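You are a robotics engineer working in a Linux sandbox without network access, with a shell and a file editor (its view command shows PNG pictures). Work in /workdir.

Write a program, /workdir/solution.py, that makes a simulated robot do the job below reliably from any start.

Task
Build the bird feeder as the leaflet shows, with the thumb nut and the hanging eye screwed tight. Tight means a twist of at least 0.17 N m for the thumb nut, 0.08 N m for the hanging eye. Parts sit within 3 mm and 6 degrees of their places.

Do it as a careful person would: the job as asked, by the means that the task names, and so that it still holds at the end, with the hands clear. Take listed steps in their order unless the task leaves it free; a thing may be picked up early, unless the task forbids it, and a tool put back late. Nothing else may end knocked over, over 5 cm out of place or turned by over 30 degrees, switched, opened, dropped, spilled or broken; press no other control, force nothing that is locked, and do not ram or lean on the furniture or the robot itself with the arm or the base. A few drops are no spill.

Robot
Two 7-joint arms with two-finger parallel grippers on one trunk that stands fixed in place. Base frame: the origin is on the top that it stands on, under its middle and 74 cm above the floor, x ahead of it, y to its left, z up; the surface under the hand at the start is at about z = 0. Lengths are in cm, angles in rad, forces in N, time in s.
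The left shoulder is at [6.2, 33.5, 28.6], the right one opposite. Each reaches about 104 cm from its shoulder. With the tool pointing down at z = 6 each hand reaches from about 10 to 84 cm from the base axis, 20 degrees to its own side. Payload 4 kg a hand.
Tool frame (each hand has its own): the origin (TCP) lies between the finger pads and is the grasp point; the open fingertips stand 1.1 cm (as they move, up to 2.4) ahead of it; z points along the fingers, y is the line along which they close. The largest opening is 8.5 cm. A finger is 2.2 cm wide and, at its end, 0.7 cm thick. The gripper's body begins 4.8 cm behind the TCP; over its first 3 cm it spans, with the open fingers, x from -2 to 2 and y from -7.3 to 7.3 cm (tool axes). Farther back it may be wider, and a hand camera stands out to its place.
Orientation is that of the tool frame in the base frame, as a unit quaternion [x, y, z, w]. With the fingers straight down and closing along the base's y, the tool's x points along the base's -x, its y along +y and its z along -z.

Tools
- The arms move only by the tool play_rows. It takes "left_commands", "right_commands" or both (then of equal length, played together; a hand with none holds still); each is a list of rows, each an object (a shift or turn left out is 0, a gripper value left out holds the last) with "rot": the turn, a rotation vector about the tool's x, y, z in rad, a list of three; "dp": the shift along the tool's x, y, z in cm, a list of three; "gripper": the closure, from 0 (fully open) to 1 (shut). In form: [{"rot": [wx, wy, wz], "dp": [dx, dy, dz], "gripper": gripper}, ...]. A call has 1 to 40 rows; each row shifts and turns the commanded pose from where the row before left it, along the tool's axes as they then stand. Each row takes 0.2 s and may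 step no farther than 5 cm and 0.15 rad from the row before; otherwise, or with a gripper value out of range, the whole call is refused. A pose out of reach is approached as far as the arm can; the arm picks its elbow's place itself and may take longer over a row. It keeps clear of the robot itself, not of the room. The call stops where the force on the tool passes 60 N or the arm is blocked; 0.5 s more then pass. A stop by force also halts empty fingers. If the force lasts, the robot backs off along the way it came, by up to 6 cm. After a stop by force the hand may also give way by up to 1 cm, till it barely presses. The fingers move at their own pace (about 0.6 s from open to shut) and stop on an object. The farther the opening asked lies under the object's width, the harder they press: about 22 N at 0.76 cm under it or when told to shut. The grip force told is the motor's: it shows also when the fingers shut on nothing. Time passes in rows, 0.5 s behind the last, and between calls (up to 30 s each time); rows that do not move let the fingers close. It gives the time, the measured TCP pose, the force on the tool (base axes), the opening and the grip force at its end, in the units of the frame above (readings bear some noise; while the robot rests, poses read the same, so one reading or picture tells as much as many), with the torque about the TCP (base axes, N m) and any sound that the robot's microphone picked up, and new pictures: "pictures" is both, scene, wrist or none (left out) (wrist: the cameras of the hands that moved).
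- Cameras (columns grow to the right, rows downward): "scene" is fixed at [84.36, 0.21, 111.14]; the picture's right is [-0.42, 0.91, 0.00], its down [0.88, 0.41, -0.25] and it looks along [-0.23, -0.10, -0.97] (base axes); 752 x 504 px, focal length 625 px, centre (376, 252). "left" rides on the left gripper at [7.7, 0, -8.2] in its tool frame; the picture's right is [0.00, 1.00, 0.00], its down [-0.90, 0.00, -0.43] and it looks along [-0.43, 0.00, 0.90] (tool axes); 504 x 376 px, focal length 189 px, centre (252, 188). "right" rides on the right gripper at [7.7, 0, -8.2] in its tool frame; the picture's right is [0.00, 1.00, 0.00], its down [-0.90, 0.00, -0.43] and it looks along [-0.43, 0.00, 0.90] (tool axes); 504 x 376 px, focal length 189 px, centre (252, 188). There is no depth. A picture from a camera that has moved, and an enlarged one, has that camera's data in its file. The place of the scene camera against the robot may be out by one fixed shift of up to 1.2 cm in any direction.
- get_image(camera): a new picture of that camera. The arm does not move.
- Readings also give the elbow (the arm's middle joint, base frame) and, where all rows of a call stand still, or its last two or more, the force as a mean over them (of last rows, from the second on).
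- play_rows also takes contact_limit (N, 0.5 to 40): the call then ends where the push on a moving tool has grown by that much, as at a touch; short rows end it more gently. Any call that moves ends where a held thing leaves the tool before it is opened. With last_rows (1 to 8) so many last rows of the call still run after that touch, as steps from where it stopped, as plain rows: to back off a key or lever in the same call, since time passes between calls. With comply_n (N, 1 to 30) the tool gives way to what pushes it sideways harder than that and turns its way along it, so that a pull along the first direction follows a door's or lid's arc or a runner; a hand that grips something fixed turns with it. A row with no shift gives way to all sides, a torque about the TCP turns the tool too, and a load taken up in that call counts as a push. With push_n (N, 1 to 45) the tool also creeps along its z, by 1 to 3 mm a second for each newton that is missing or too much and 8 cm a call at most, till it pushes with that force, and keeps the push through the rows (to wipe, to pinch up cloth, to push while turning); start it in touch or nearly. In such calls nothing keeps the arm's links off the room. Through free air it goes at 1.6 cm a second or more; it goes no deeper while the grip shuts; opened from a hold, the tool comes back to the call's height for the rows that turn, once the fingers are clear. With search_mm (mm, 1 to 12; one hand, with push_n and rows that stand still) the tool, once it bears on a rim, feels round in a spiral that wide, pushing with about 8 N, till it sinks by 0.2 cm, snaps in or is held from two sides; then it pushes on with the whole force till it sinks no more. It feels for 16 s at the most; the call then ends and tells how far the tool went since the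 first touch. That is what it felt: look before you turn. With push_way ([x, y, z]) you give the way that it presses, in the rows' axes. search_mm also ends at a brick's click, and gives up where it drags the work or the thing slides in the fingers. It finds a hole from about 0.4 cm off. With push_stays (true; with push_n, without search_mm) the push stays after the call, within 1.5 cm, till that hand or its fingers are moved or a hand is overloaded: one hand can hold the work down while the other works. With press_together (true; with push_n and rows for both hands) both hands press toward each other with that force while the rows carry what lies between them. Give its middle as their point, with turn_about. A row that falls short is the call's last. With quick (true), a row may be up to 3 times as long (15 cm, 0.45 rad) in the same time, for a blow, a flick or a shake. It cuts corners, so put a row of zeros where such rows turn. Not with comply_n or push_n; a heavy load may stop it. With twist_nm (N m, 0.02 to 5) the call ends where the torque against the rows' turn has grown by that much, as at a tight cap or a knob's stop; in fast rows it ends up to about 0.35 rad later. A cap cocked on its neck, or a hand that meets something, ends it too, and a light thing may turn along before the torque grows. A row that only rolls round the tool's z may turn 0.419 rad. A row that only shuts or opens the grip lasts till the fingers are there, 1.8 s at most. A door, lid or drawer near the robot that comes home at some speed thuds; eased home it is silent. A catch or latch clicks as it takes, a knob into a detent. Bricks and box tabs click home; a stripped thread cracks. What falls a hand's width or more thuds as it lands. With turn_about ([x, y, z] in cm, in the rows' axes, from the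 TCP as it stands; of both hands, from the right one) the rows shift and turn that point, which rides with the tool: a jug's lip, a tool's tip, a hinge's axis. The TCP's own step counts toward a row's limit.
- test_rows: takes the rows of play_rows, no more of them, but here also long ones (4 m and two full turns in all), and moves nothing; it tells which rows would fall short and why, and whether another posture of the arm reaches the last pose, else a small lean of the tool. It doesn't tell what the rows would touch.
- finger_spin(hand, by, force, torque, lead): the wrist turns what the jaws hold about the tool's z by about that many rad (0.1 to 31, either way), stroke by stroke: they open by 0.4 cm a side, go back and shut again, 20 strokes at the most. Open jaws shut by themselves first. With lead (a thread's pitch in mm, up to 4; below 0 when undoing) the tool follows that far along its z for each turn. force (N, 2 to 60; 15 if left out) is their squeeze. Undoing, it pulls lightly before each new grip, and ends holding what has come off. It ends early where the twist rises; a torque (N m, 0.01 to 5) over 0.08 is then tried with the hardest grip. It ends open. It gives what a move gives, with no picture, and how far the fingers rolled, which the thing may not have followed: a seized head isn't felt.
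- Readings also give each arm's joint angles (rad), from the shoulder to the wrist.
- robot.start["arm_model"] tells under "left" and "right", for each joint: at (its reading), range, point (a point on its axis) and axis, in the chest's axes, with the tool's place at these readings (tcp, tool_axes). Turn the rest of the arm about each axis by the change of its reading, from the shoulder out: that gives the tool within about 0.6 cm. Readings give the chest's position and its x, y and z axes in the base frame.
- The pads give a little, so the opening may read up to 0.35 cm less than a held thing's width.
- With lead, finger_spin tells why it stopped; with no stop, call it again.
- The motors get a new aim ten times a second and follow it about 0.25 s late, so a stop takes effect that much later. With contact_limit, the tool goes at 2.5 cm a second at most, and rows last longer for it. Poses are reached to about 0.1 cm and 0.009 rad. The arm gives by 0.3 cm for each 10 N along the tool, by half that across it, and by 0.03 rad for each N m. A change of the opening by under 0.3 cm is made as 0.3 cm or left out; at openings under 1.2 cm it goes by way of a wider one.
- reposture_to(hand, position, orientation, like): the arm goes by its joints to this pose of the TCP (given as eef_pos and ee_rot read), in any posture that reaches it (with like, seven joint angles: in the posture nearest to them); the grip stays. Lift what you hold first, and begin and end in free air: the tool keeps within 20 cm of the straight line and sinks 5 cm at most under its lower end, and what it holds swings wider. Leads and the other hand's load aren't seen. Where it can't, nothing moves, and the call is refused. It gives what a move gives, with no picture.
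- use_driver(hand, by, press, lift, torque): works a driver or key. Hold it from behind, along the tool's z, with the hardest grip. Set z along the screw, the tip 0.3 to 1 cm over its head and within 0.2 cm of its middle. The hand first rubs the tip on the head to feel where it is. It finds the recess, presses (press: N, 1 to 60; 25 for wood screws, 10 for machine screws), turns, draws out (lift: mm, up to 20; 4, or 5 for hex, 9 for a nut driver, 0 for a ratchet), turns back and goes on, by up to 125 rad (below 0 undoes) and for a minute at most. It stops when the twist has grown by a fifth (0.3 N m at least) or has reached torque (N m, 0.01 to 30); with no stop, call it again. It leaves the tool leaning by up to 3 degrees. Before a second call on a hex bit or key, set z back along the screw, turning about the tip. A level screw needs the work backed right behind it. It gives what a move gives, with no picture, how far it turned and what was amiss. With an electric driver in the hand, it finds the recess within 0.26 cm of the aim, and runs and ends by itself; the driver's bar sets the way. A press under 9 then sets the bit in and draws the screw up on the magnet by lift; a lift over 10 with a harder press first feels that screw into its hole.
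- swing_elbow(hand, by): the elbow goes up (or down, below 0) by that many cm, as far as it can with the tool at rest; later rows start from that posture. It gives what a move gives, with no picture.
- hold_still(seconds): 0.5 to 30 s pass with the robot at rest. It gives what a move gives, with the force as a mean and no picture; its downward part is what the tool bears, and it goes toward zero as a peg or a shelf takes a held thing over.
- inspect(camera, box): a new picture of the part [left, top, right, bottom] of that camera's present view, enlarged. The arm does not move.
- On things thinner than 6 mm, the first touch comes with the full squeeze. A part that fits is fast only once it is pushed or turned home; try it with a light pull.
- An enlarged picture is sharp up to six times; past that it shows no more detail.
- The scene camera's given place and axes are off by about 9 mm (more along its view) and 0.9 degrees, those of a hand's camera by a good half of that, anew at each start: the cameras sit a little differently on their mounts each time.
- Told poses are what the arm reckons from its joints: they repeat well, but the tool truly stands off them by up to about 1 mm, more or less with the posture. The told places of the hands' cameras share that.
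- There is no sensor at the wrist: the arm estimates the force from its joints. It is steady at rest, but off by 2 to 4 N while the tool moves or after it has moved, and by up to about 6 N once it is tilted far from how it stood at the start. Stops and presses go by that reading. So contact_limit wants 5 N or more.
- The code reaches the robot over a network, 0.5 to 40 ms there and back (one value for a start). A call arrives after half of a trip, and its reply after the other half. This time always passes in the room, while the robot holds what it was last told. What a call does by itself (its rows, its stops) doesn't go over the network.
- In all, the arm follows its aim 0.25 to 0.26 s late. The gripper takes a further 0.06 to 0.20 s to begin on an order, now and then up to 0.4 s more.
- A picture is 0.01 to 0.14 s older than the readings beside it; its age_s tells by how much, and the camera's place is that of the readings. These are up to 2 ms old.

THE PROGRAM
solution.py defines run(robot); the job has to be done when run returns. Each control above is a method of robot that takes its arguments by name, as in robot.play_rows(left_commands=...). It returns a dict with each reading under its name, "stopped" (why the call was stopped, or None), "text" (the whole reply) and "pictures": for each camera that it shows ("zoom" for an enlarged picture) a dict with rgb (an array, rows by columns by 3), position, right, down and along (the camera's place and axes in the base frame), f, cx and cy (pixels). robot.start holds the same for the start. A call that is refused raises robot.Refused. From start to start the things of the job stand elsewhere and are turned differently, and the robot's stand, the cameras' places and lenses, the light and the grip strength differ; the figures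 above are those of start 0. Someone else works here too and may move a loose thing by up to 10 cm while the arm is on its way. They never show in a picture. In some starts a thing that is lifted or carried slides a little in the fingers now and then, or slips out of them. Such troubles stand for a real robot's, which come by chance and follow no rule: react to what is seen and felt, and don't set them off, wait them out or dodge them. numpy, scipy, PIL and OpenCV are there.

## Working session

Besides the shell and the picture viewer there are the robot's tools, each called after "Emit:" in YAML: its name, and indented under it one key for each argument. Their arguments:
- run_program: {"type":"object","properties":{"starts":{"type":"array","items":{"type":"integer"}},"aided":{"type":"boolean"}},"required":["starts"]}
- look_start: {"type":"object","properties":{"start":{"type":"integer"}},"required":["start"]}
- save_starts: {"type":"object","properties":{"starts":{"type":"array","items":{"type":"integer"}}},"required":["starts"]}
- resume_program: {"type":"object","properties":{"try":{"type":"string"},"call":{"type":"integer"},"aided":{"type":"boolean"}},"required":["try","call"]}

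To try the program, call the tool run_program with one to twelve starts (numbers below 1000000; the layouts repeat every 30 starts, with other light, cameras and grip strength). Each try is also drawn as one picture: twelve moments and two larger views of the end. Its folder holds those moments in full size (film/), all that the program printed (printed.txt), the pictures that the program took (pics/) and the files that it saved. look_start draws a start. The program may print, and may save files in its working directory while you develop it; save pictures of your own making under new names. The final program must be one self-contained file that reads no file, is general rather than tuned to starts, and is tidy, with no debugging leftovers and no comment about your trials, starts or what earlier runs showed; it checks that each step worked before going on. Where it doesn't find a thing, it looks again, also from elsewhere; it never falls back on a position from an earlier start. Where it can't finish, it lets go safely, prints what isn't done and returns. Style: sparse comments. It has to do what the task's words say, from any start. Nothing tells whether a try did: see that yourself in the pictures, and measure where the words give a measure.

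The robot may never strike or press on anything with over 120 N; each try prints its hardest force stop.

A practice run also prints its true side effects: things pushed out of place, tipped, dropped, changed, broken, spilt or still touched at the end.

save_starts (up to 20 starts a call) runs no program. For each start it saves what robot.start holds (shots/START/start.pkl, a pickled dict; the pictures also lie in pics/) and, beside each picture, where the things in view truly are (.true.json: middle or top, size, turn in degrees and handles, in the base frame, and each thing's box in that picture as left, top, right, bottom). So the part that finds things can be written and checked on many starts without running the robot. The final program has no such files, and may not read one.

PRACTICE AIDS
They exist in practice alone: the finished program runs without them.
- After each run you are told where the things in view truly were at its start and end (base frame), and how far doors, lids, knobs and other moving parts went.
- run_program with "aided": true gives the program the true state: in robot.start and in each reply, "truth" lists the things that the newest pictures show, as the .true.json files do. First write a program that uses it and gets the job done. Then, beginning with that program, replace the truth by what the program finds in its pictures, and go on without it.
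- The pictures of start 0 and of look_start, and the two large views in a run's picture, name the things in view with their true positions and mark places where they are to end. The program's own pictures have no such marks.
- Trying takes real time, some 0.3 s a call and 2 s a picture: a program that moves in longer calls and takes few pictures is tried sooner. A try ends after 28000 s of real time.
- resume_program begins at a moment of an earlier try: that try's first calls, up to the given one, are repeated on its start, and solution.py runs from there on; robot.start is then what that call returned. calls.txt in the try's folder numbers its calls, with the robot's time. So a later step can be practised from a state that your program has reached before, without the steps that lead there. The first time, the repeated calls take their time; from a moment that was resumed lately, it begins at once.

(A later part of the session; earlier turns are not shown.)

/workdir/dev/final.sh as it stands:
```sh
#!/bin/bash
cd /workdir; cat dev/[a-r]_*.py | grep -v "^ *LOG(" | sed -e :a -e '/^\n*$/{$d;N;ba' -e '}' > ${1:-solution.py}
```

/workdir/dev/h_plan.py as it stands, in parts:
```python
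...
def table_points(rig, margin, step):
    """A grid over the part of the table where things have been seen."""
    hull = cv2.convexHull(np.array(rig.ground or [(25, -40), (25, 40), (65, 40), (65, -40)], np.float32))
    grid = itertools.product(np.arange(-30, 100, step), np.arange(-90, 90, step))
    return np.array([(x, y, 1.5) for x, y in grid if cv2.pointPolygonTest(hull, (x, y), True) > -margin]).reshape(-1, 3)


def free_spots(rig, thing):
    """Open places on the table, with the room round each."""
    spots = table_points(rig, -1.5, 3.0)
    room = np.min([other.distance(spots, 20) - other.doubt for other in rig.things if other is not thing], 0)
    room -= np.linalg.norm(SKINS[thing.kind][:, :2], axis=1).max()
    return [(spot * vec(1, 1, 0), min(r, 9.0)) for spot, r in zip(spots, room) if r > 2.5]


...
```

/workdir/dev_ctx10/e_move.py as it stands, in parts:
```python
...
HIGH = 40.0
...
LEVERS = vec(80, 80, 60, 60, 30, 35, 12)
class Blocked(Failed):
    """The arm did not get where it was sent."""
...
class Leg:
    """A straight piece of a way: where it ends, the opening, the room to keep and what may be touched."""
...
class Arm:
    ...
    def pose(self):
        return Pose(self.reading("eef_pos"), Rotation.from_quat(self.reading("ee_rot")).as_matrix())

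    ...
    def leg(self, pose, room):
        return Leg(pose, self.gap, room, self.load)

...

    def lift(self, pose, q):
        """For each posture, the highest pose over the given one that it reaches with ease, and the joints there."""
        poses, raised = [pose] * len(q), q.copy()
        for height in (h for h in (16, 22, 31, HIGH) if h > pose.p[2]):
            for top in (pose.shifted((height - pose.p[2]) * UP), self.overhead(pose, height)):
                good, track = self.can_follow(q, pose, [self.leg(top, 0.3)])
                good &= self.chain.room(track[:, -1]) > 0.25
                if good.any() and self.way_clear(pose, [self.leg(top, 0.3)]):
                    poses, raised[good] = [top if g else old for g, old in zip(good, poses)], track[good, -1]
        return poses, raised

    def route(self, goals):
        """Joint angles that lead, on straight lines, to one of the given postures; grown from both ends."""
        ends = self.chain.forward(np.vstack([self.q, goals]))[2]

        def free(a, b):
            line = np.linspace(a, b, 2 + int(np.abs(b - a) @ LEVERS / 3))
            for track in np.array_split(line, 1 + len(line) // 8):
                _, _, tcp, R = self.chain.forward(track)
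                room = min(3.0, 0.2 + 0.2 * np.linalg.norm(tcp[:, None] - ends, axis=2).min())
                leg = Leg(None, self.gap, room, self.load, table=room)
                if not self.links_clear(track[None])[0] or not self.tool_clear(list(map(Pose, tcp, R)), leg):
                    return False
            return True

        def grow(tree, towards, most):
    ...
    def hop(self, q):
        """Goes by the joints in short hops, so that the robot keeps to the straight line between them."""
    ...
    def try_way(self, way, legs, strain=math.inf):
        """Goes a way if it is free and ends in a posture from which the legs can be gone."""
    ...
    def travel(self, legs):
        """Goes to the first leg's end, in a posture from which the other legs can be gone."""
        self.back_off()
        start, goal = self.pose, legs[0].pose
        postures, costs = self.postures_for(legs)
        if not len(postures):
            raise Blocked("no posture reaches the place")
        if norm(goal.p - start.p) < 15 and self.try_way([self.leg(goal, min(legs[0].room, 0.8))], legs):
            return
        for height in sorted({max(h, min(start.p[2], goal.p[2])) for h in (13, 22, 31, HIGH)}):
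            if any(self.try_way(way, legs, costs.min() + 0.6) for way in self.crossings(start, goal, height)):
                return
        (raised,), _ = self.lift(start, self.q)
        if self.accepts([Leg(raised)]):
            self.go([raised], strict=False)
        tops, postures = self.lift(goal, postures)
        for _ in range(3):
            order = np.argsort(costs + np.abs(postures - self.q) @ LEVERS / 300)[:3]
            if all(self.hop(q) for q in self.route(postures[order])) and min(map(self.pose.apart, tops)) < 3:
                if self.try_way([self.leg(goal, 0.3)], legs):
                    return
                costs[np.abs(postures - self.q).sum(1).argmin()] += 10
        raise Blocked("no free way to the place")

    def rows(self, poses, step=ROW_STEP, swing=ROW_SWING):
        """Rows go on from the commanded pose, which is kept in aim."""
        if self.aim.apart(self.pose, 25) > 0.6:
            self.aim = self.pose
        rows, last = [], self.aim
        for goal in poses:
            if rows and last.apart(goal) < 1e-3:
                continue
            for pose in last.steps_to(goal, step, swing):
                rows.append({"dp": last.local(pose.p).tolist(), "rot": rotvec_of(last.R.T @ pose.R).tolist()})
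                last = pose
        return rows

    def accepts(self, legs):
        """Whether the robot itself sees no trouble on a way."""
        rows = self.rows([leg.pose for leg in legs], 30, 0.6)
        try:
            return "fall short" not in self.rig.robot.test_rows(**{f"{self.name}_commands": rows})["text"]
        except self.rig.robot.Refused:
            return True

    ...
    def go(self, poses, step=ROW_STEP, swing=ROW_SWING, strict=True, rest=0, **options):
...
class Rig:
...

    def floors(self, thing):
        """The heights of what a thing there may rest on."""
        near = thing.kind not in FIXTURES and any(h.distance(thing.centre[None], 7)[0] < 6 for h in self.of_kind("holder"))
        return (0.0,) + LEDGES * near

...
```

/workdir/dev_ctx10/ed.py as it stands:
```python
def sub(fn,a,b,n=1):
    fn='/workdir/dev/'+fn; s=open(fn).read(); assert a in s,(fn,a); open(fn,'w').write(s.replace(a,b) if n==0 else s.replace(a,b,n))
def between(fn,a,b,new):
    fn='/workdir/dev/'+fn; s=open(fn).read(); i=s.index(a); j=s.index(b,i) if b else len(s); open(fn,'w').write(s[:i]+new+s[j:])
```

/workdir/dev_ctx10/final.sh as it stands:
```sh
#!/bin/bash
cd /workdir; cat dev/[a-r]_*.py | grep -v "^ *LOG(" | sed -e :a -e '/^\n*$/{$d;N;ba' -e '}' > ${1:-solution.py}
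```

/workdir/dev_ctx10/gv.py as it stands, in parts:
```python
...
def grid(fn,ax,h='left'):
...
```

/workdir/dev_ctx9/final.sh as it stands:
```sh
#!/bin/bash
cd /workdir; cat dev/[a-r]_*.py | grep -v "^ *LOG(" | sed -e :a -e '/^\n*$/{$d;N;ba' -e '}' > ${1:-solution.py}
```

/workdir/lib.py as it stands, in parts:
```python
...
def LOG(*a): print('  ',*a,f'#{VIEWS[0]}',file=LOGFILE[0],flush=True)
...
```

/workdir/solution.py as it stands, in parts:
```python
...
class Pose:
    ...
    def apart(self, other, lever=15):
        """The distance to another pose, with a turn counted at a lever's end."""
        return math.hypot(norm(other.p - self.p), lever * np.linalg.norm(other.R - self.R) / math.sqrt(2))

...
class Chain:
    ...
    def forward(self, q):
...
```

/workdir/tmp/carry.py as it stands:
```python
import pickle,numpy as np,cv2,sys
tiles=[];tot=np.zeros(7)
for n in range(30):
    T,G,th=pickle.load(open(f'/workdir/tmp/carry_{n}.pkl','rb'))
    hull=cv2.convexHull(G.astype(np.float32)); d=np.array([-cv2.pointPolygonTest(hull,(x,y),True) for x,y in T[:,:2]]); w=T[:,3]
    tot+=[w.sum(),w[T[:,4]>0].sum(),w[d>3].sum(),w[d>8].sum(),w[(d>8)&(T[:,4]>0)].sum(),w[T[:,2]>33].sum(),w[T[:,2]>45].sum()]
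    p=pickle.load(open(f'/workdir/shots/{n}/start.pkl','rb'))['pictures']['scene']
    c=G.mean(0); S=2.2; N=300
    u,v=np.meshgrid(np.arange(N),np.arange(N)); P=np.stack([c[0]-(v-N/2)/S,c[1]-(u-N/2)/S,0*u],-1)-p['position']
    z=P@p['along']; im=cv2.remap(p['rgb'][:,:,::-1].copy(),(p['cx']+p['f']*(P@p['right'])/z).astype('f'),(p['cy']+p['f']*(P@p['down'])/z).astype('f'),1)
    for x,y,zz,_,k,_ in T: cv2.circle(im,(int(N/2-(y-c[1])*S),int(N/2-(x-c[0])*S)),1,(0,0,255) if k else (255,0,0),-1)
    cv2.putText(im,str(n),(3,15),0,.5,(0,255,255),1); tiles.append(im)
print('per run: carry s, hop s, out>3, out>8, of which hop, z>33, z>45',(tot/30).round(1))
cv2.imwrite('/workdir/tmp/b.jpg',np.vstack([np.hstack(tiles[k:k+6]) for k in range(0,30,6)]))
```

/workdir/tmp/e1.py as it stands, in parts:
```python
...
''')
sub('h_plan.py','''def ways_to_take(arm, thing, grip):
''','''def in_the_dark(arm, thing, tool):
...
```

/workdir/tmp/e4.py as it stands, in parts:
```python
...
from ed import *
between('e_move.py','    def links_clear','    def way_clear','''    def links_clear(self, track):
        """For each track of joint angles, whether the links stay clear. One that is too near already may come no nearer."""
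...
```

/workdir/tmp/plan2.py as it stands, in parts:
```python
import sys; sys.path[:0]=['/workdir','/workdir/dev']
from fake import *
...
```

View /workdir/tmp/b.jpg

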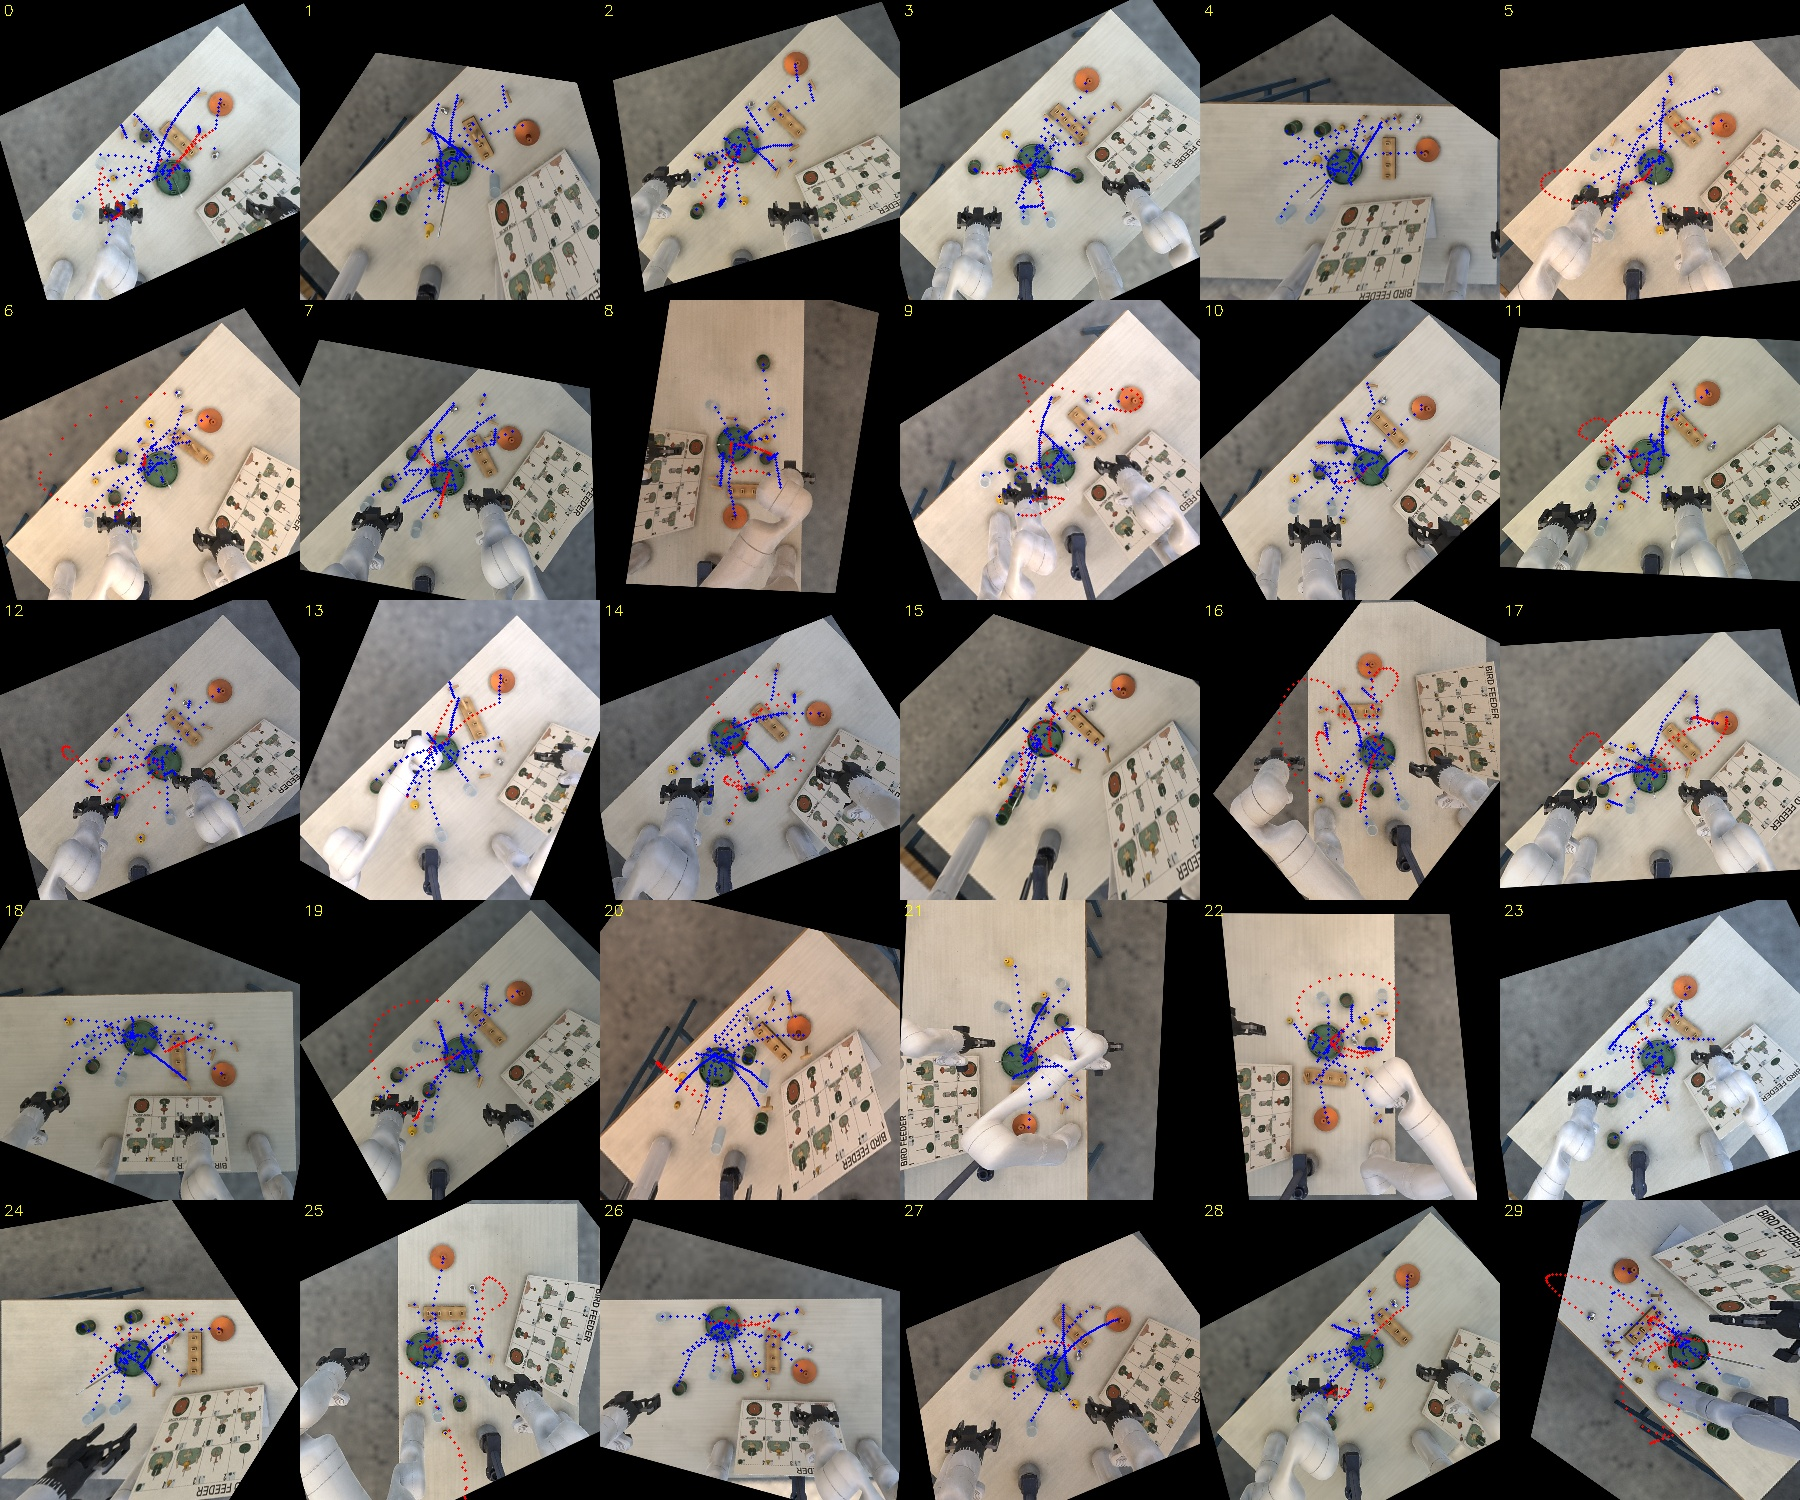

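```bash
cd /workdir && cp solution.py tmp/final_043.py && python3 - <<'E'
import sys; sys.path.insert(0,'/workdir/dev')
from ed import *
sub('e_move.py','''    def lift(self, pose, q):''','''    def lift(self, pose, q, ceiling):''')
sub('e_move.py','''for h in (16, 22, 31, HIGH) if h > pose.p[2]):''','''for h in (16, 22, 31, HIGH) if pose.p[2] < h <= ceiling):''')
sub('e_move.py','''    def route(self, goals):
        """Joint angles that lead, on straight lines, to one of the given postures; grown from both ends."""
        ends = self.chain.forward(np.vstack([self.q, goals]))[2]

        def free(a, b):
            line = np.linspace(a, b, 2 + int(np.abs(b - a) @ LEVERS / 3))
''','''    def route(self, goals, leeway):
        """Joint angles that lead, on straight lines, to one of the given postures; grown from both ends.
        leeway: how much higher than at the ends the hand may swing, and how much farther out."""
        ends = self.chain.forward(np.vstack([self.q, goals]))[2]
        highest, farthest = max(ends[:, 2].max(), 28) + leeway, max(self.rig.outside(ends).max(), 0) + leeway

        def free(a, b):
            line = np.linspace(a, b, 2 + int(np.abs(b - a) @ LEVERS / 3))
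            path = self.chain.forward(line)[2]
            if path[:, 2].max() > highest or self.rig.outside(path).max() > farthest:
                return False
''')
between('e_move.py','''        (raised,), _ = self.lift(start, self.q)
''','''    def rows(self''','''        for ceiling, leeway in [(22, 2.0), (31, 4.0)] * bool(self.held) + [(HIGH, math.inf)] * 3:
            (raised,), _ = self.lift(self.pose, self.q, ceiling)
            if self.pose.apart(raised) > 1 and self.accepts([Leg(raised)]):
                self.go([raised], strict=False)
            tops, ends = self.lift(goal, postures, ceiling)
            order = np.argsort(costs + np.abs(ends - self.q) @ LEVERS / 300)[:3]
            if all(self.hop(q) for q in self.route(ends[order], leeway)) and min(map(self.pose.apart, tops)) < 3:
                if self.try_way([self.leg(goal, 0.3)], legs):
                    return
                costs[np.abs(ends - self.q).sum(1).argmin()] += 10
        raise Blocked("no free way to the place")

''')
sub('e_move.py','''        """Goes to the first leg's end, in a posture from which the other legs can be gone."""''','''        """Goes to the first leg's end, in a posture from which the other legs can be gone.
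        A load is kept low and over the table where the arm allows."""''')
sub('e_move.py','''    def floors(self, thing):''','''    def outside(self, points):
        """How far points are beyond the part of the table where things have been seen."""
        hull = cv2.convexHull(np.array(self.ground or [(25, -40), (25, 40), (65, 40), (65, -40)], np.float32))
        return np.array([-cv2.pointPolygonTest(hull, (x, y), True) for x, y in points[:, :2]])

    def floors(self, thing):''')
between('h_plan.py','''    hull = cv2.convexHull(np.array(rig.ground''','''

def free_spots''','''    grid = np.array(list(itertools.product(np.arange(-30, 100, step), np.arange(-90, 90, step), [1.5])))
    return grid[rig.outside(grid) < margin]
''')
E
grep -n "\.lift(\|\.route(" dev/[a-r]_*.py; bash dev/mk.sh dev/x1.py dev/x2.py dev/t_all.py; cp tmp/final_043.py solution.py; bash tmp/all.sh tmp/plan2.py 330 > tmp/plan_after.txt; grep -c . tmp/plan_after.txt; grep "\[\|FAIL\|LOOP\|Error" tmp/plan_after.txt; for f in before after; do awk '{s+=$(NF-2); c+=$NF} END {print s/30,c/30}' tmp/plan_$f.txt; done; python3 tmp/carry.py
```

```text
dev/e_move.py:278:            (raised,), _ = self.lift(self.pose, self.q, ceiling)
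dev/e_move.py:281:            tops, ends = self.lift(goal, postures, ceiling)
dev/e_move.py:283:            if all(self.hop(q) for q in self.route(ends[order], leeway)) and min(map(self.pose.apart, tops)) < 3:
30
21 pe:r> pe:r> pe:r> pe:l[no free way to the place perch [ 18. -30.  12.]] pe:r> co:r> ri:r> tu:r> ri:r> tu:r> ro:l> nu:r> ey:r_r^r>* sim 246 cpu 40
29 pe:l> pe:l> pe:l> pe:l^r*>[no free way to the place perch [17. 26. 13.]] pe:l^r*>* co:r*>* ri:r> tu:r*>* ri:l*>* tu:l> ro:l> nu:l*^l>* ey:l*^*l> sim 757 cpu 84
389.9 22.2333
391.7 23
per run: carry s, hop s, out>3, out>8, of which hop, z>33, z>45 [90.8 20.4  0.7  0.3  0.3  5.5  0.4]
```

View /workdir/tmp/b.jpg

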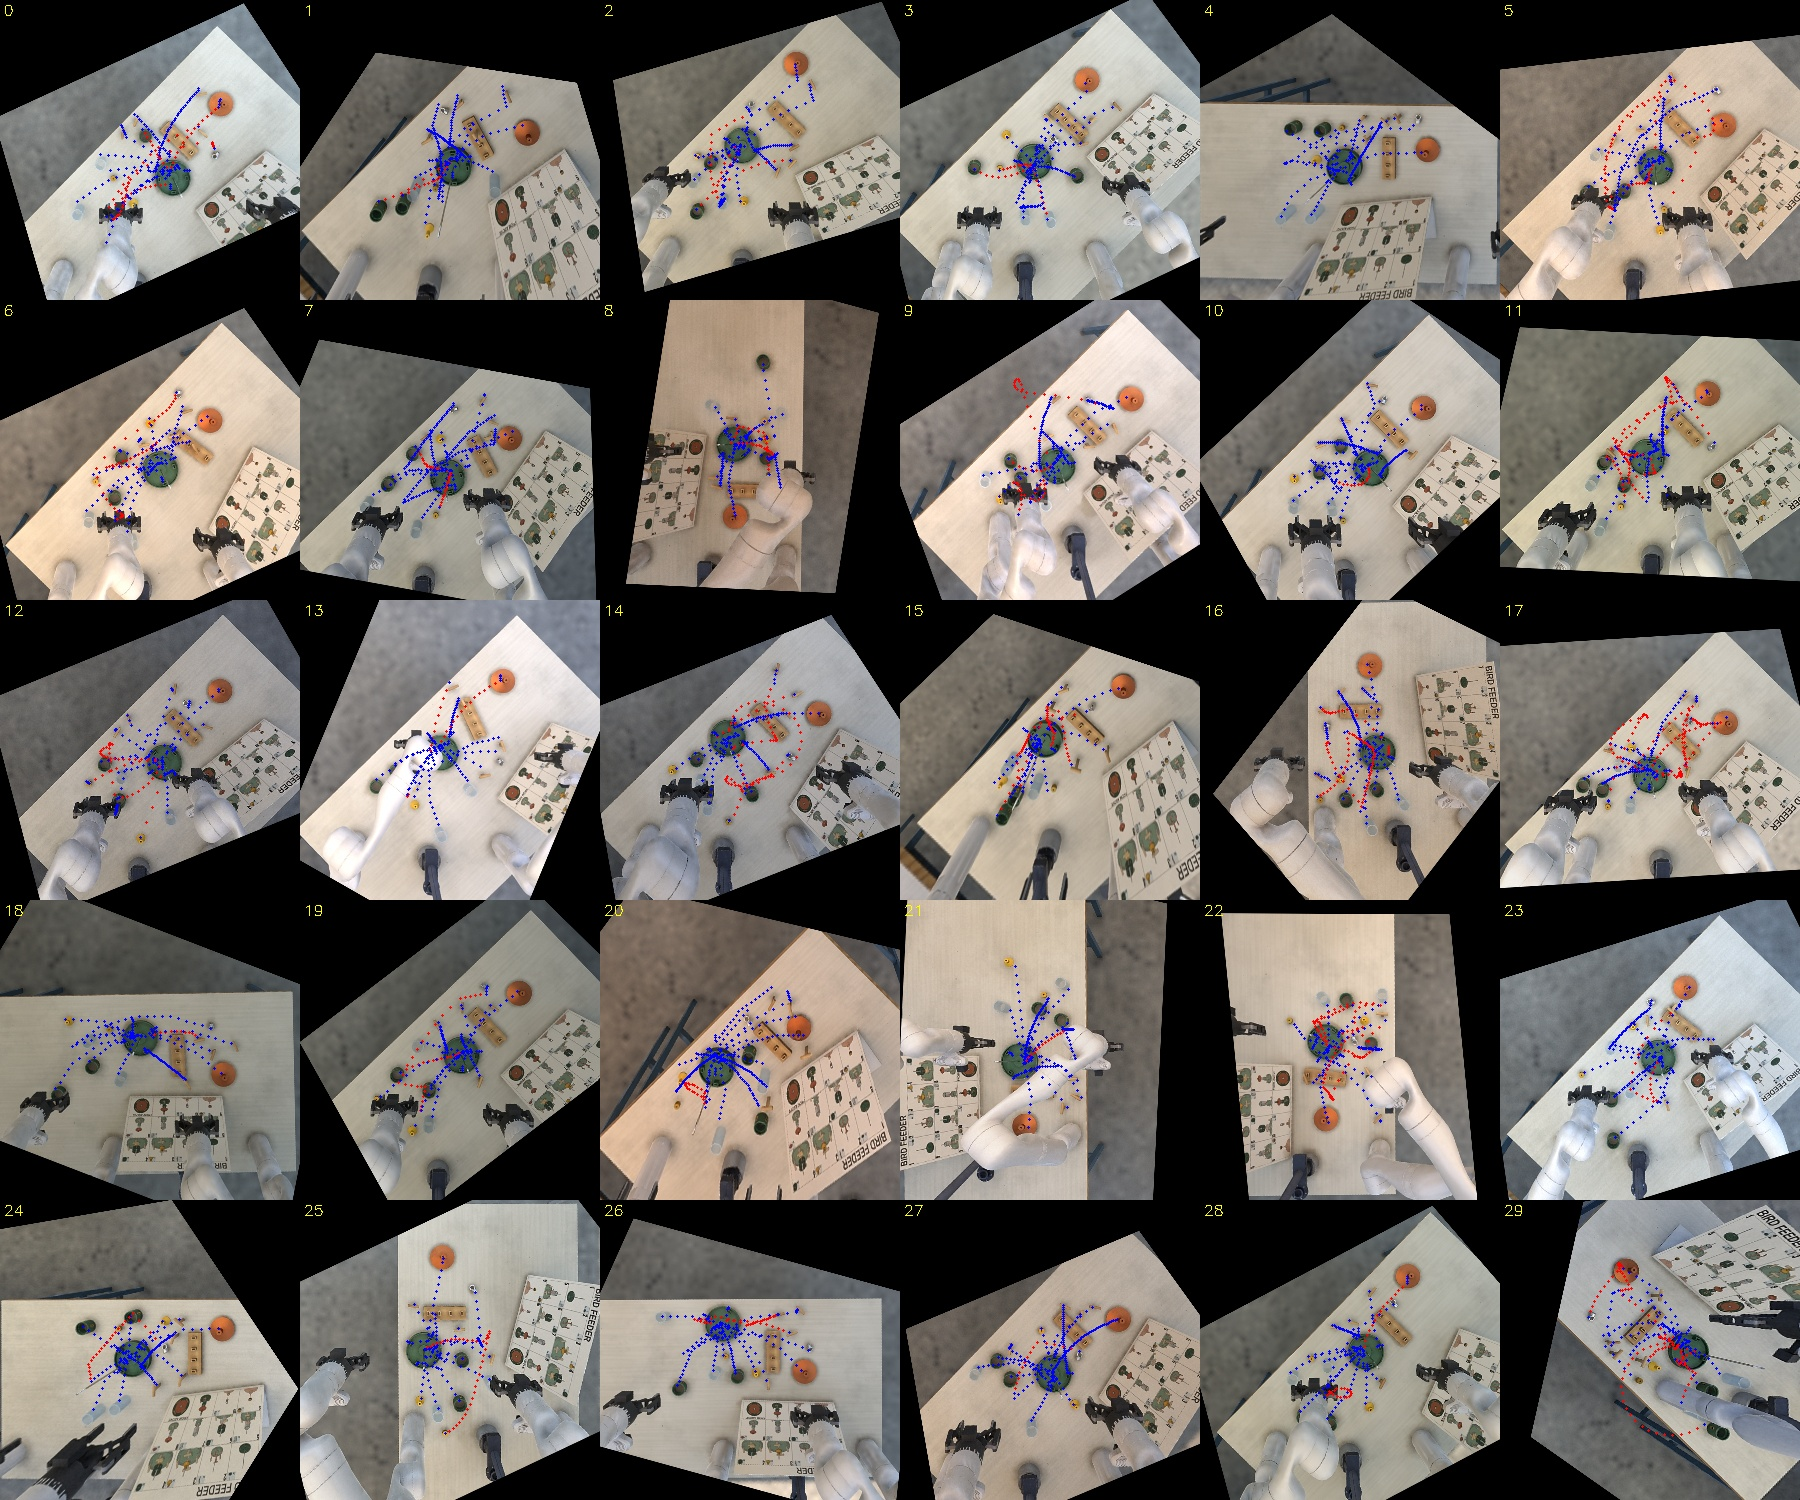

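```bash
cd /workdir && bash dev/final.sh && python3 -c "import solution" && grep -c "LOG" solution.py; cp solution.py tmp/final_044.py
```

```text
0
```

Emit:
run_program:
  starts: [510,511,512,513,514,515,516,517,518,519]

```text
start 510: the program ran to its end; ended at 932 s after 649 calls; force stops 0; side effects: none; picture: runs/044_start510/film.png
truly, at the start (base frame, cm): feeder base middle [47.5, -17.2, 11.3], turned -43.0 degrees; perch middle [85.2, -30.1, 2.3], turned -78.0 degrees; perch middle [68.1, 5.2, 2.3], turned -7.0 degrees; perch middle [67.9, -30.4, 2.3], turned 50.0 degrees; perch middle [73.5, -0.9, 2.3], turned 155.0 degrees; seed cone middle [35.8, 0.7, 1.4], turned 155.0 degrees; port ring middle [66.7, -5.0, 1.6], turned -46.0 degrees; seed tube middle [33.3, 25.3, 2.8], turned 78.0 degrees; port ring middle [14.7, 11.9, 1.6], turned -95.0 degrees; seed tube middle [54.8, 14.9, 2.8], turned 122.0 degrees; feeder roof middle [80.5, -39.8, 2.3], turned -142.0 degrees; thumb nut middle [47.5, 9.7, 0.8], turned -28.0 degrees; hanging eye middle [57.3, -36.9, 0.8], turned -123.0 degrees; leaflet middle [38.5, -49.9, 13.3], turned 129.0 degrees; perch holder middle [64.3, -20.5, 1.1], turned 135.0 degrees
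truly, at the end (base frame, cm): feeder base middle [47.4, -17.2, 11.3], turned -50.0 degrees; perch middle [46.9, -23.4, 3.1], turned -4.0 degrees; perch middle [48.0, -11.0, 3.1], turned -5.0 degrees; perch middle [41.2, -16.7, 3.1], turned 85.0 degrees; perch middle [53.6, -17.7, 3.1], turned -94.0 degrees; seed cone middle [47.5, -17.3, 2.9], turned 121.0 degrees; port ring middle [47.4, -17.3, 9.7], turned -50.0 degrees; port ring middle [47.5, -17.3, 2.4], turned -139.0 degrees; seed tube middle [47.5, -17.3, 6.0], turned 118.0 degrees; feeder roof middle [47.4, -17.2, 17.7], turned -177.0 degrees; thumb nut middle [47.4, -17.2, 20.7], turned -60.0 degrees; hanging eye middle [47.4, -17.2, 23.8], turned -125.0 degrees; leaflet middle [38.5, -49.9, 13.3], turned 129.0 degrees
The feeder is built.

start 511: the program ran to its end; ended at 1027 s after 684 calls; force stops 0; side effects: none; picture: runs/044_start511/film.png
truly, at the start (base frame, cm): feeder base middle [49.7, -10.1, 11.3], turned 140.0 degrees; perch middle [63.1, 0.8, 2.3], turned -61.0 degrees; perch middle [82.4, -33.8, 2.3], turned -155.0 degrees; perch middle [65.8, -20.3, 3.5], turned -144.0 degrees; perch middle [78.4, -12.9, 2.3], turned 132.0 degrees; seed cone middle [21.1, 0.9, 1.4], turned 28.0 degrees; port ring middle [33.1, 12.1, 1.6], turned -143.0 degrees; seed tube middle [43.7, -28.3, 2.8], turned 136.0 degrees; port ring middle [29.9, 23.3, 1.6], turned -75.0 degrees; seed tube middle [41.6, 6.1, 2.8], turned 128.0 degrees; feeder roof middle [64.9, -42.6, 2.3], turned -79.0 degrees; thumb nut middle [40.0, -2.0, 0.8], turned 122.0 degrees; hanging eye middle [73.9, -5.5, 0.8], turned 173.0 degrees; perch holder middle [62.1, -20.8, 1.1], turned 119.0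 degrees; leaflet middle [37.8, -47.8, 13.3], turned 126.0 degrees
truly, at the end (base frame, cm): feeder base middle [49.8, -10.0, 11.3], turned 137.0 degrees; perch middle [50.1, -16.2, 3.1], turned 2.0 degrees; perch middle [49.6, -3.7, 3.1], turned -177.0 degrees; perch middle [43.6, -10.2, 3.1], turned -88.0 degrees; perch middle [56.0, -9.7, 3.1], turned -88.0 degrees; seed cone middle [49.7, -10.0, 2.9], turned 29.0 degrees; port ring middle [49.8, -10.0, 9.7], turned -43.0 degrees; seed tube middle [49.8, -9.9, 13.3], turned 108.0 degrees; port ring middle [49.7, -9.9, 2.4], turned 138.0 degrees; seed tube middle [49.8, -10.0, 6.0], turned 116.0 degrees; feeder roof middle [49.8, -10.0, 17.7], turned -76.0 degrees; thumb nut middle [49.8, -10.0, 20.7], turned 83.0 degrees; hanging eye middle [49.8, -10.0, 23.8], turned 92.0 degrees; leaflet middle [37.8, -47.8, 13.3], turned 126.0 degrees
The feeder is built.

start 512: the program ran to its end; ended at 927 s after 602 calls; force stops 0; side effects: none; picture: runs/044_start512/film.png
truly, at the start (base frame, cm): feeder base middle [52.8, 0.0, 11.3], turned -67.0 degrees; perch middle [41.6, -16.1, 2.3], turned 158.0 degrees; perch middle [52.5, -23.4, 2.3], turned 119.0 degrees; perch middle [45.5, -22.7, 2.3], turned -43.0 degrees; perch middle [80.4, -31.7, 2.3], turned 26.0 degrees; seed cone middle [27.1, -1.0, 1.4], turned 58.0 degrees; port ring middle [45.3, 13.9, 1.6], turned -49.0 degrees; seed tube middle [37.7, 21.0, 2.8], turned -168.0 degrees; port ring middle [23.2, 20.2, 1.6], turned 113.0 degrees; seed tube middle [28.3, 8.3, 2.8], turned 144.0 degrees; feeder roof middle [90.0, -24.9, 2.3], turned -143.0 degrees; thumb nut middle [48.0, 20.3, 0.8], turned 46.0 degrees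; hanging eye middle [71.2, -4.2, 0.8], turned 45.0 degrees; perch holder middle [64.3, -20.5, 1.1], turned 135.0 degrees; leaflet middle [39.4, -47.3, 13.3], turned 116.0 degrees
truly, at the end (base frame, cm): feeder base middle [52.8, -0.2, 11.3], turned -72.0 degrees; perch middle [50.0, -5.8, 3.1], turned -27.0 degrees; perch middle [58.3, -3.0, 3.1], turned 63.0 degrees; perch middle [55.6, 5.4, 3.1], turned -27.0 degrees; perch middle [47.2, 2.6, 3.1], turned 64.0 degrees; seed cone middle [52.7, -0.2, 2.9], turned -33.0 degrees; seed tube middle [52.8, -0.2, 6.0], turned 150.0 degrees; port ring middle [52.7, -0.2, 2.4], turned -71.0 degrees; feeder roof middle [52.7, -0.3, 17.7], turned -169.0 degrees; thumb nut middle [52.8, -0.2, 20.7], turned 34.0 degrees; hanging eye middle [52.8, -0.2, 23.8], turned 78.0 degrees; leaflet middle [39.4, -47.3, 13.3], turned 116.0 degrees
The feeder is built.

start 513: the program ran to its end; ended at 958 s after 671 calls; force stops 0; side effects: none; picture: runs/044_start513/film.png
truly, at the start (base frame, cm): feeder base middle [47.3, -4.4, 11.3], turned -56.0 degrees; perch middle [67.9, -10.3, 2.3], turned -130.0 degrees; perch middle [73.2, -40.8, 2.3], turned -137.0 degrees; perch middle [66.6, -29.7, 2.3], turned 136.0 degrees; perch middle [56.3, -25.9, 2.3], turned -73.0 degrees; seed cone middle [59.3, 8.1, 1.4], turned 108.0 degrees; port ring middle [44.9, 22.6, 1.6], turned 94.0 degrees; seed tube middle [22.1, -11.4, 2.8], turned -65.0 degrees; port ring middle [41.3, -23.6, 1.6], turned 92.0 degrees; seed tube middle [23.2, -0.3, 2.8], turned -78.0 degrees; feeder roof middle [84.4, -28.3, 2.3], turned 34.0 degrees; thumb nut middle [44.4, 11.1, 0.8], turned -175.0 degrees; hanging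 eye middle [57.4, -13.6, 0.8], turned 165.0 degrees; leaflet middle [57.2, -50.0, 13.3], turned 134.0 degrees; perch holder middle [65.2, -20.2, 1.1], turned 136.0 degrees
truly, at the end (base frame, cm): feeder base middle [47.2, -4.5, 11.3], turned -65.0 degrees; perch middle [49.4, 1.3, 3.1], turned 160.0 degrees; perch middle [41.4, -2.4, 3.1], turned -110.0 degrees; perch middle [45.1, -10.3, 3.1], turned 159.0 degrees; perch middle [53.1, -6.7, 3.1], turned -110.0 degrees; seed cone middle [47.2, -4.5, 2.9], turned 121.0 degrees; port ring middle [47.1, -4.4, 9.7], turned 25.0 degrees; seed tube middle [47.1, -4.4, 6.0], turned 20.0 degrees; port ring middle [47.2, -4.5, 2.4], turned -155.0 degrees; feeder roof middle [47.2, -4.5, 17.7], turned 28.0 degrees; thumb nut middle [47.2, -4.5, 20.7], turned 141.0 degrees; hanging eye middle [47.2, -4.5, 23.8], turned -35.0 degrees
Setback: the nut is not where it was.
The feeder is built.

start 514: the program ran to its end; ended at 942 s after 669 calls; force stops 0; side effects: none; picture: runs/044_start514/film.png
truly, at the start (base frame, cm): feeder base middle [47.0, 20.5, 11.3], turned 0.0 degrees; perch middle [60.5, 8.8, 2.3], turned 15.0 degrees; perch middle [70.8, -5.2, 2.3], turned -151.0 degrees; perch middle [69.2, 0.4, 2.3], turned -132.0 degrees; perch middle [69.9, 10.9, 2.3], turned -33.0 degrees; seed cone middle [49.5, 33.9, 1.4], turned 41.0 degrees; port ring middle [64.3, 30.3, 1.6], turned 156.0 degrees; seed tube middle [25.8, 46.0, 2.8], turned 110.0 degrees; port ring middle [64.9, 43.8, 1.6], turned -40.0 degrees; seed tube middle [26.3, 32.6, 2.8], turned 143.0 degrees; feeder roof middle [55.1, -17.9, 2.3], turned 13.0 degrees; thumb nut middle [65.0, 21.7, 0.8], turned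 154.0 degrees; hanging eye middle [69.5, -13.5, 0.8], turned 90.0 degrees; perch holder middle [51.0, 0.0, 1.1], turned 90.0 degrees; leaflet middle [21.6, -0.2, 13.3], turned 97.0 degrees
truly, at the end (base frame, cm): feeder base middle [47.0, 20.4, 11.3], turned 0.0 degrees; perch middle [51.4, 24.8, 3.1], turned 135.0 degrees; perch middle [51.4, 16.0, 3.1], turned 45.0 degrees; perch middle [42.6, 16.0, 3.1], turned -46.0 degrees; seed cone middle [47.0, 20.4, 2.9], turned 57.0 degrees; port ring middle [47.0, 20.4, 9.7], turned 179.0 degrees; seed tube middle [47.0, 20.4, 13.3], turned 170.0 degrees; port ring middle [47.0, 20.5, 2.4], turned -91.0 degrees; seed tube middle [47.0, 20.4, 6.0], turned -156.0 degrees; feeder roof middle [47.0, 20.4, 17.7], turned 10.0 degrees; thumb nut middle [47.0, 20.4, 20.7], turned 137.0 degrees; hanging eye middle [47.0, 20.4, 23.8], turned 15.0 degrees
The feeder is built.

start 515: the program ran to its end; ended at 1112 s after 752 calls; force stops 0; side effects: none; picture: runs/044_start515/film.png
truly, at the start (base frame, cm): feeder base middle [47.1, -8.9, 11.3], turned -162.0 degrees; perch middle [63.6, -2.6, 2.3], turned -101.0 degrees; perch middle [75.7, -13.3, 2.3], turned 130.0 degrees; perch middle [59.2, 9.4, 2.3], turned 160.0 degrees; perch middle [86.8, -15.8, 2.3], turned -162.0 degrees; seed cone middle [18.7, -11.3, 1.4], turned 142.0 degrees; port ring middle [36.4, 5.0, 1.6], turned 70.0 degrees; seed tube middle [52.7, 17.1, 2.8], turned 117.0 degrees; port ring middle [35.7, 21.4, 1.6], turned -146.0 degrees; seed tube middle [19.1, 11.1, 2.8], turned 99.0 degrees; feeder roof middle [66.0, -39.3, 2.3], turned 158.0 degrees; thumb nut middle [28.3, -12.8, 0.8], turned -165.0 degrees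; hanging eye middle [81.5, -36.0, 0.8], turned 130.0 degrees; perch holder middle [64.3, -20.5, 1.1], turned 135.0 degrees; leaflet middle [42.6, -50.1, 13.3], turned 137.0 degrees
truly, at the end (base frame, cm): feeder base middle [47.1, -9.0, 11.3], turned -168.0 degrees; perch middle [43.7, -14.3, 3.1], turned -33.0 degrees; perch middle [41.9, -5.6, 3.1], turned 56.0 degrees; perch middle [52.3, -12.4, 3.1], turned -123.0 degrees; perch middle [50.5, -3.9, 3.1], turned 147.0 degrees; seed cone middle [47.0, -9.1, 2.9], turned -130.0 degrees; port ring middle [47.2, -9.1, 9.7], turned 12.0 degrees; seed tube middle [47.2, -9.1, 6.0], turned 114.0 degrees; port ring middle [47.1, -9.1, 2.4], turned -78.0 degrees; feeder roof middle [47.1, -9.1, 17.7], turned 154.0 degrees; thumb nut middle [47.1, -9.0, 20.7], turned -174.0 degrees; hanging eye middle [47.1, -9.0, 23.8], turned 71.0 degrees; leaflet middle [42.6, -50.1, 13.3], turned 137.0 degrees
Setback: the ring is not where it was.
The feeder is built.

start 516: the program ran to its end; ended at 1084 s after 672 calls; force stops 0; side effects: none; picture: runs/044_start516/film.png
truly, at the start (base frame, cm): feeder base middle [50.9, -9.8, 11.3], turned -118.0 degrees; perch middle [62.6, -2.3, 2.3], turned -74.0 degrees; perch middle [77.1, -21.4, 2.3], turned 108.0 degrees; perch middle [66.4, -15.3, 2.3], turned -76.0 degrees; perch middle [61.0, -24.4, 3.5], turned -147.0 degrees; seed cone middle [71.4, -5.5, 1.4], turned -115.0 degrees; port ring middle [56.8, 7.6, 1.6], turned 78.0 degrees; seed tube middle [30.1, 22.3, 2.8], turned -86.0 degrees; port ring middle [38.8, 10.8, 1.6], turned 99.0 degrees; seed tube middle [20.0, 3.2, 2.8], turned 168.0 degrees; feeder roof middle [72.5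, -32.6, 2.3], turned -3.0 degrees; thumb nut middle [46.0, 19.3, 0.8], turned -20.0 degrees; hanging eye middle [84.6, -18.7, 0.8], turned -97.0 degrees; leaflet middle [37.6, -49.8, 13.3], turned 150.0 degrees; perch holder middle [60.6, -24.5, 1.1], turned 142.0 degrees
truly, at the end (base frame, cm): feeder base middle [50.9, -9.6, 11.3], turned -119.0 degrees; perch middle [56.9, -8.0, 3.1], turned -74.0 degrees; perch middle [49.2, -3.7, 3.1], turned 15.0 degrees; perch middle [52.6, -15.6, 3.1], turned 17.0 degrees; perch middle [45.0, -11.4, 3.1], turned -74.0 degrees; seed cone middle [50.9, -9.6, 2.9], turned -128.0 degrees; port ring middle [51.0, -9.7, 2.4], turned 60.0 degrees; seed tube middle [50.9, -9.6, 6.0], turned -129.0 degrees; port ring middle [50.9, -9.6, 9.7], turned 61.0 degrees; seed tube middle [51.0, -9.6, 13.3], turned -127.0 degrees; feeder roof middle [50.9, -9.6, 17.7], turned -2.0 degrees; thumb nut middle [50.9, -9.6, 20.7], turned -96.0 degrees; hanging eye middle [50.9, -9.6, 23.8], turned -149.0 degrees; leaflet middle [37.6, -49.8, 13.3], turned 150.0 degrees
Setback: the ring slipped out of the fingers.
Setback: the nut slipped out of the fingers.
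The feeder is built.

start 517: the program ran to its end; ended at 953 s after 642 calls; force stops 0; side effects: none; picture: runs/044_start517/film.png
truly, at the start (base frame, cm): feeder base middle [45.0, -9.9, 11.3], turned 59.0 degrees; perch middle [70.4, -29.6, 2.3], turned 70.0 degrees; perch middle [63.6, -0.2, 2.3], turned -57.0 degrees; perch middle [62.9, -28.6, 0.5], turned 18.0 degrees; perch middle [79.7, -25.0, 2.3], turned 148.0 degrees; seed cone middle [62.1, -6.5, 1.4], turned 165.0 degrees; port ring middle [55.7, 5.7, 1.6], turned 127.0 degrees; seed tube middle [23.0, 3.4, 2.8], turned 166.0 degrees; port ring middle [42.1, 16.5, 1.6], turned 41.0 degrees; seed tube middle [33.5, 25.4, 2.8], turned 10.0 degrees; feeder roof middle [62.8, -37.9, 2.3], turned -26.0 degrees; thumb nut middle [28.0, -4.8, 0.8], turned -105.0 degrees; hanging eye middle [75.6, -12.3, 0.8], turned -163.0 degrees; perch holder middle [54.6, -25.5, 1.1], turned 118.0 degrees; leaflet middle [43.8, -50.3, 13.3], turned 145.0 degrees
truly, at the end (base frame, cm): feeder base middle [44.8, -9.9, 11.3], turned 54.0 degrees; perch middle [43.9, -3.7, 3.1], turned 9.0 degrees; perch middle [38.7, -10.8, 3.1], turned -81.0 degrees; perch middle [51.0, -8.9, 3.1], turned -82.0 degrees; perch middle [45.8, -16.0, 3.1], turned -172.0 degrees; seed cone middle [44.9, -9.9, 2.9], turned -176.0 degrees; port ring middle [44.9, -9.9, 2.4], turned -126.0 degrees; seed tube middle [44.8, -9.8, 13.3], turned 145.0 degrees; port ring middle [44.8, -9.8, 9.7], turned -125.0 degrees; seed tube middle [44.8, -9.8, 6.0], turned -12.0 degrees; feeder roof middle [44.8, -9.9, 17.7], turned -29.0 degrees; thumb nut middle [44.8, -9.9, 20.7], turned -144.0 degrees; hanging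 eye middle [44.8, -9.9, 23.8], turned 145.0 degrees; leaflet middle [43.8, -50.3, 13.3], turned 145.0 degrees
The feeder is built.

start 518: the program ran to its end; ended at 1041 s after 719 calls; force stops 0; side effects: none; picture: runs/044_start518/film.png
truly, at the start (base frame, cm): feeder base middle [56.0, -9.4, 11.3], turned 172.0 degrees; perch middle [41.2, -1.4, 2.3], turned 94.0 degrees; perch middle [67.4, -9.1, 2.3], turned -95.0 degrees; perch middle [37.1, -2.7, 2.3], turned -108.0 degrees; perch middle [42.2, -25.2, 2.3], turned 157.0 degrees; seed cone middle [58.8, -23.5, 1.4], turned -11.0 degrees; port ring middle [50.0, -23.9, 1.6], turned -19.0 degrees; seed tube middle [72.9, -0.2, 2.8], turned 139.0 degrees; port ring middle [92.8, -22.1, 1.6], turned 162.0 degrees; seed tube middle [69.9, -30.5, 2.8], turned 164.0 degrees; feeder roof middle [23.3, -9.9, 2.3], turned -112.0 degrees; thumb nut middle [66.6, -22.8, 0.8], turned 114.0 degrees; hanging eye middle [35.2, -31.4, 0.8], turned -47.0 degrees; leaflet middle [40.6, 15.7, 13.3], turned -8.0 degrees; perch holder middle [35.0, -16.0, 1.1], turned 0.0 degrees
truly, at the end (base frame, cm): feeder base middle [56.0, -9.4, 11.3], turned 172.0 degrees; perch middle [60.9, -5.6, 3.1], turned 127.0 degrees; perch middle [51.1, -13.1, 3.1], turned 128.0 degrees; perch middle [52.3, -4.4, 3.1], turned 37.0 degrees; perch middle [59.7, -14.4, 3.1], turned 37.0 degrees; seed cone middle [56.1, -9.4, 2.9], turned -1.0 degrees; port ring middle [55.9, -9.4, 9.7], turned -8.0 degrees; seed tube middle [56.0, -9.4, 6.0], turned 150.0 degrees; port ring middle [55.9, -9.3, 2.4], turned 83.0 degrees; seed tube middle [55.9, -9.4, 13.3], turned -174.0 degrees; feeder roof middle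 [55.9, -9.4, 17.7], turned 15.0 degrees; thumb nut middle [56.0, -9.4, 20.7], turned 96.0 degrees; hanging eye middle [56.0, -9.4, 23.8], turned 157.0 degrees
Setback: the cone is not where it was.
The feeder is built.

start 519: the program ran to its end; ended at 985 s after 636 calls; force stops 0; side effects: none; picture: runs/044_start519/film.png
truly, at the start (base frame, cm): feeder base middle [32.1, 7.2, 11.3], turned 137.0 degrees; perch middle [50.0, -17.6, 2.3], turned 21.0 degrees; perch middle [62.4, 8.5, 2.3], turned -50.0 degrees; perch middle [45.8, 11.7, 2.3], turned -58.0 degrees; perch middle [41.8, -6.2, 2.3], turned -84.0 degrees; seed cone middle [16.5, 32.7, 1.4], turned 65.0 degrees; port ring middle [34.3, 28.3, 1.6], turned -101.0 degrees; seed tube middle [26.7, 39.5, 2.8], turned -38.0 degrees; port ring middle [26.0, 23.8, 1.6], turned -137.0 degrees; seed tube middle [16.7, 13.0, 2.8], turned -151.0 degrees; feeder roof middle [62.2, -26.0, 2.3], turned 28.0 degrees; thumb nut middle [8.5, 23.7, 0.8], turned -94.0 degrees; hanging eye middle [61.7, -7.1, 0.8], turned -46.0 degrees; perch holder middle [50.2, -6.4, 1.1], turned 135.0 degrees; leaflet middle [26.8, -26.3, 13.3], turned 133.0 degrees
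truly, at the end (base frame, cm): feeder base middle [32.1, 7.2, 11.3], turned 137.0 degrees; perch middle [38.3, 7.4, 3.1], turned -88.0 degrees; perch middle [32.3, 1.0, 3.1], turned 2.0 degrees; perch middle [31.9, 13.4, 3.1], turned 2.0 degrees; seed cone middle [32.1, 7.2, 2.9], turned 69.0 degrees; port ring middle [32.1, 7.2, 2.4], turned -43.0 degrees; seed tube middle [32.2, 7.2, 6.0], turned -5.0 degrees; port ring middle [32.1, 7.2, 9.7], turned -132.0 degrees; seed tube middle [32.2, 7.2, 13.3], turned 152.0 degrees; feeder roof middle [32.1, 7.2, 17.7], turned 26.0 degrees; thumb nut middle [32.1, 7.2, 20.7], turned -57.0 degrees; hanging eye middle [32.1, 7.2, 23.8], turned -178.0 degrees
The feeder is built.
```

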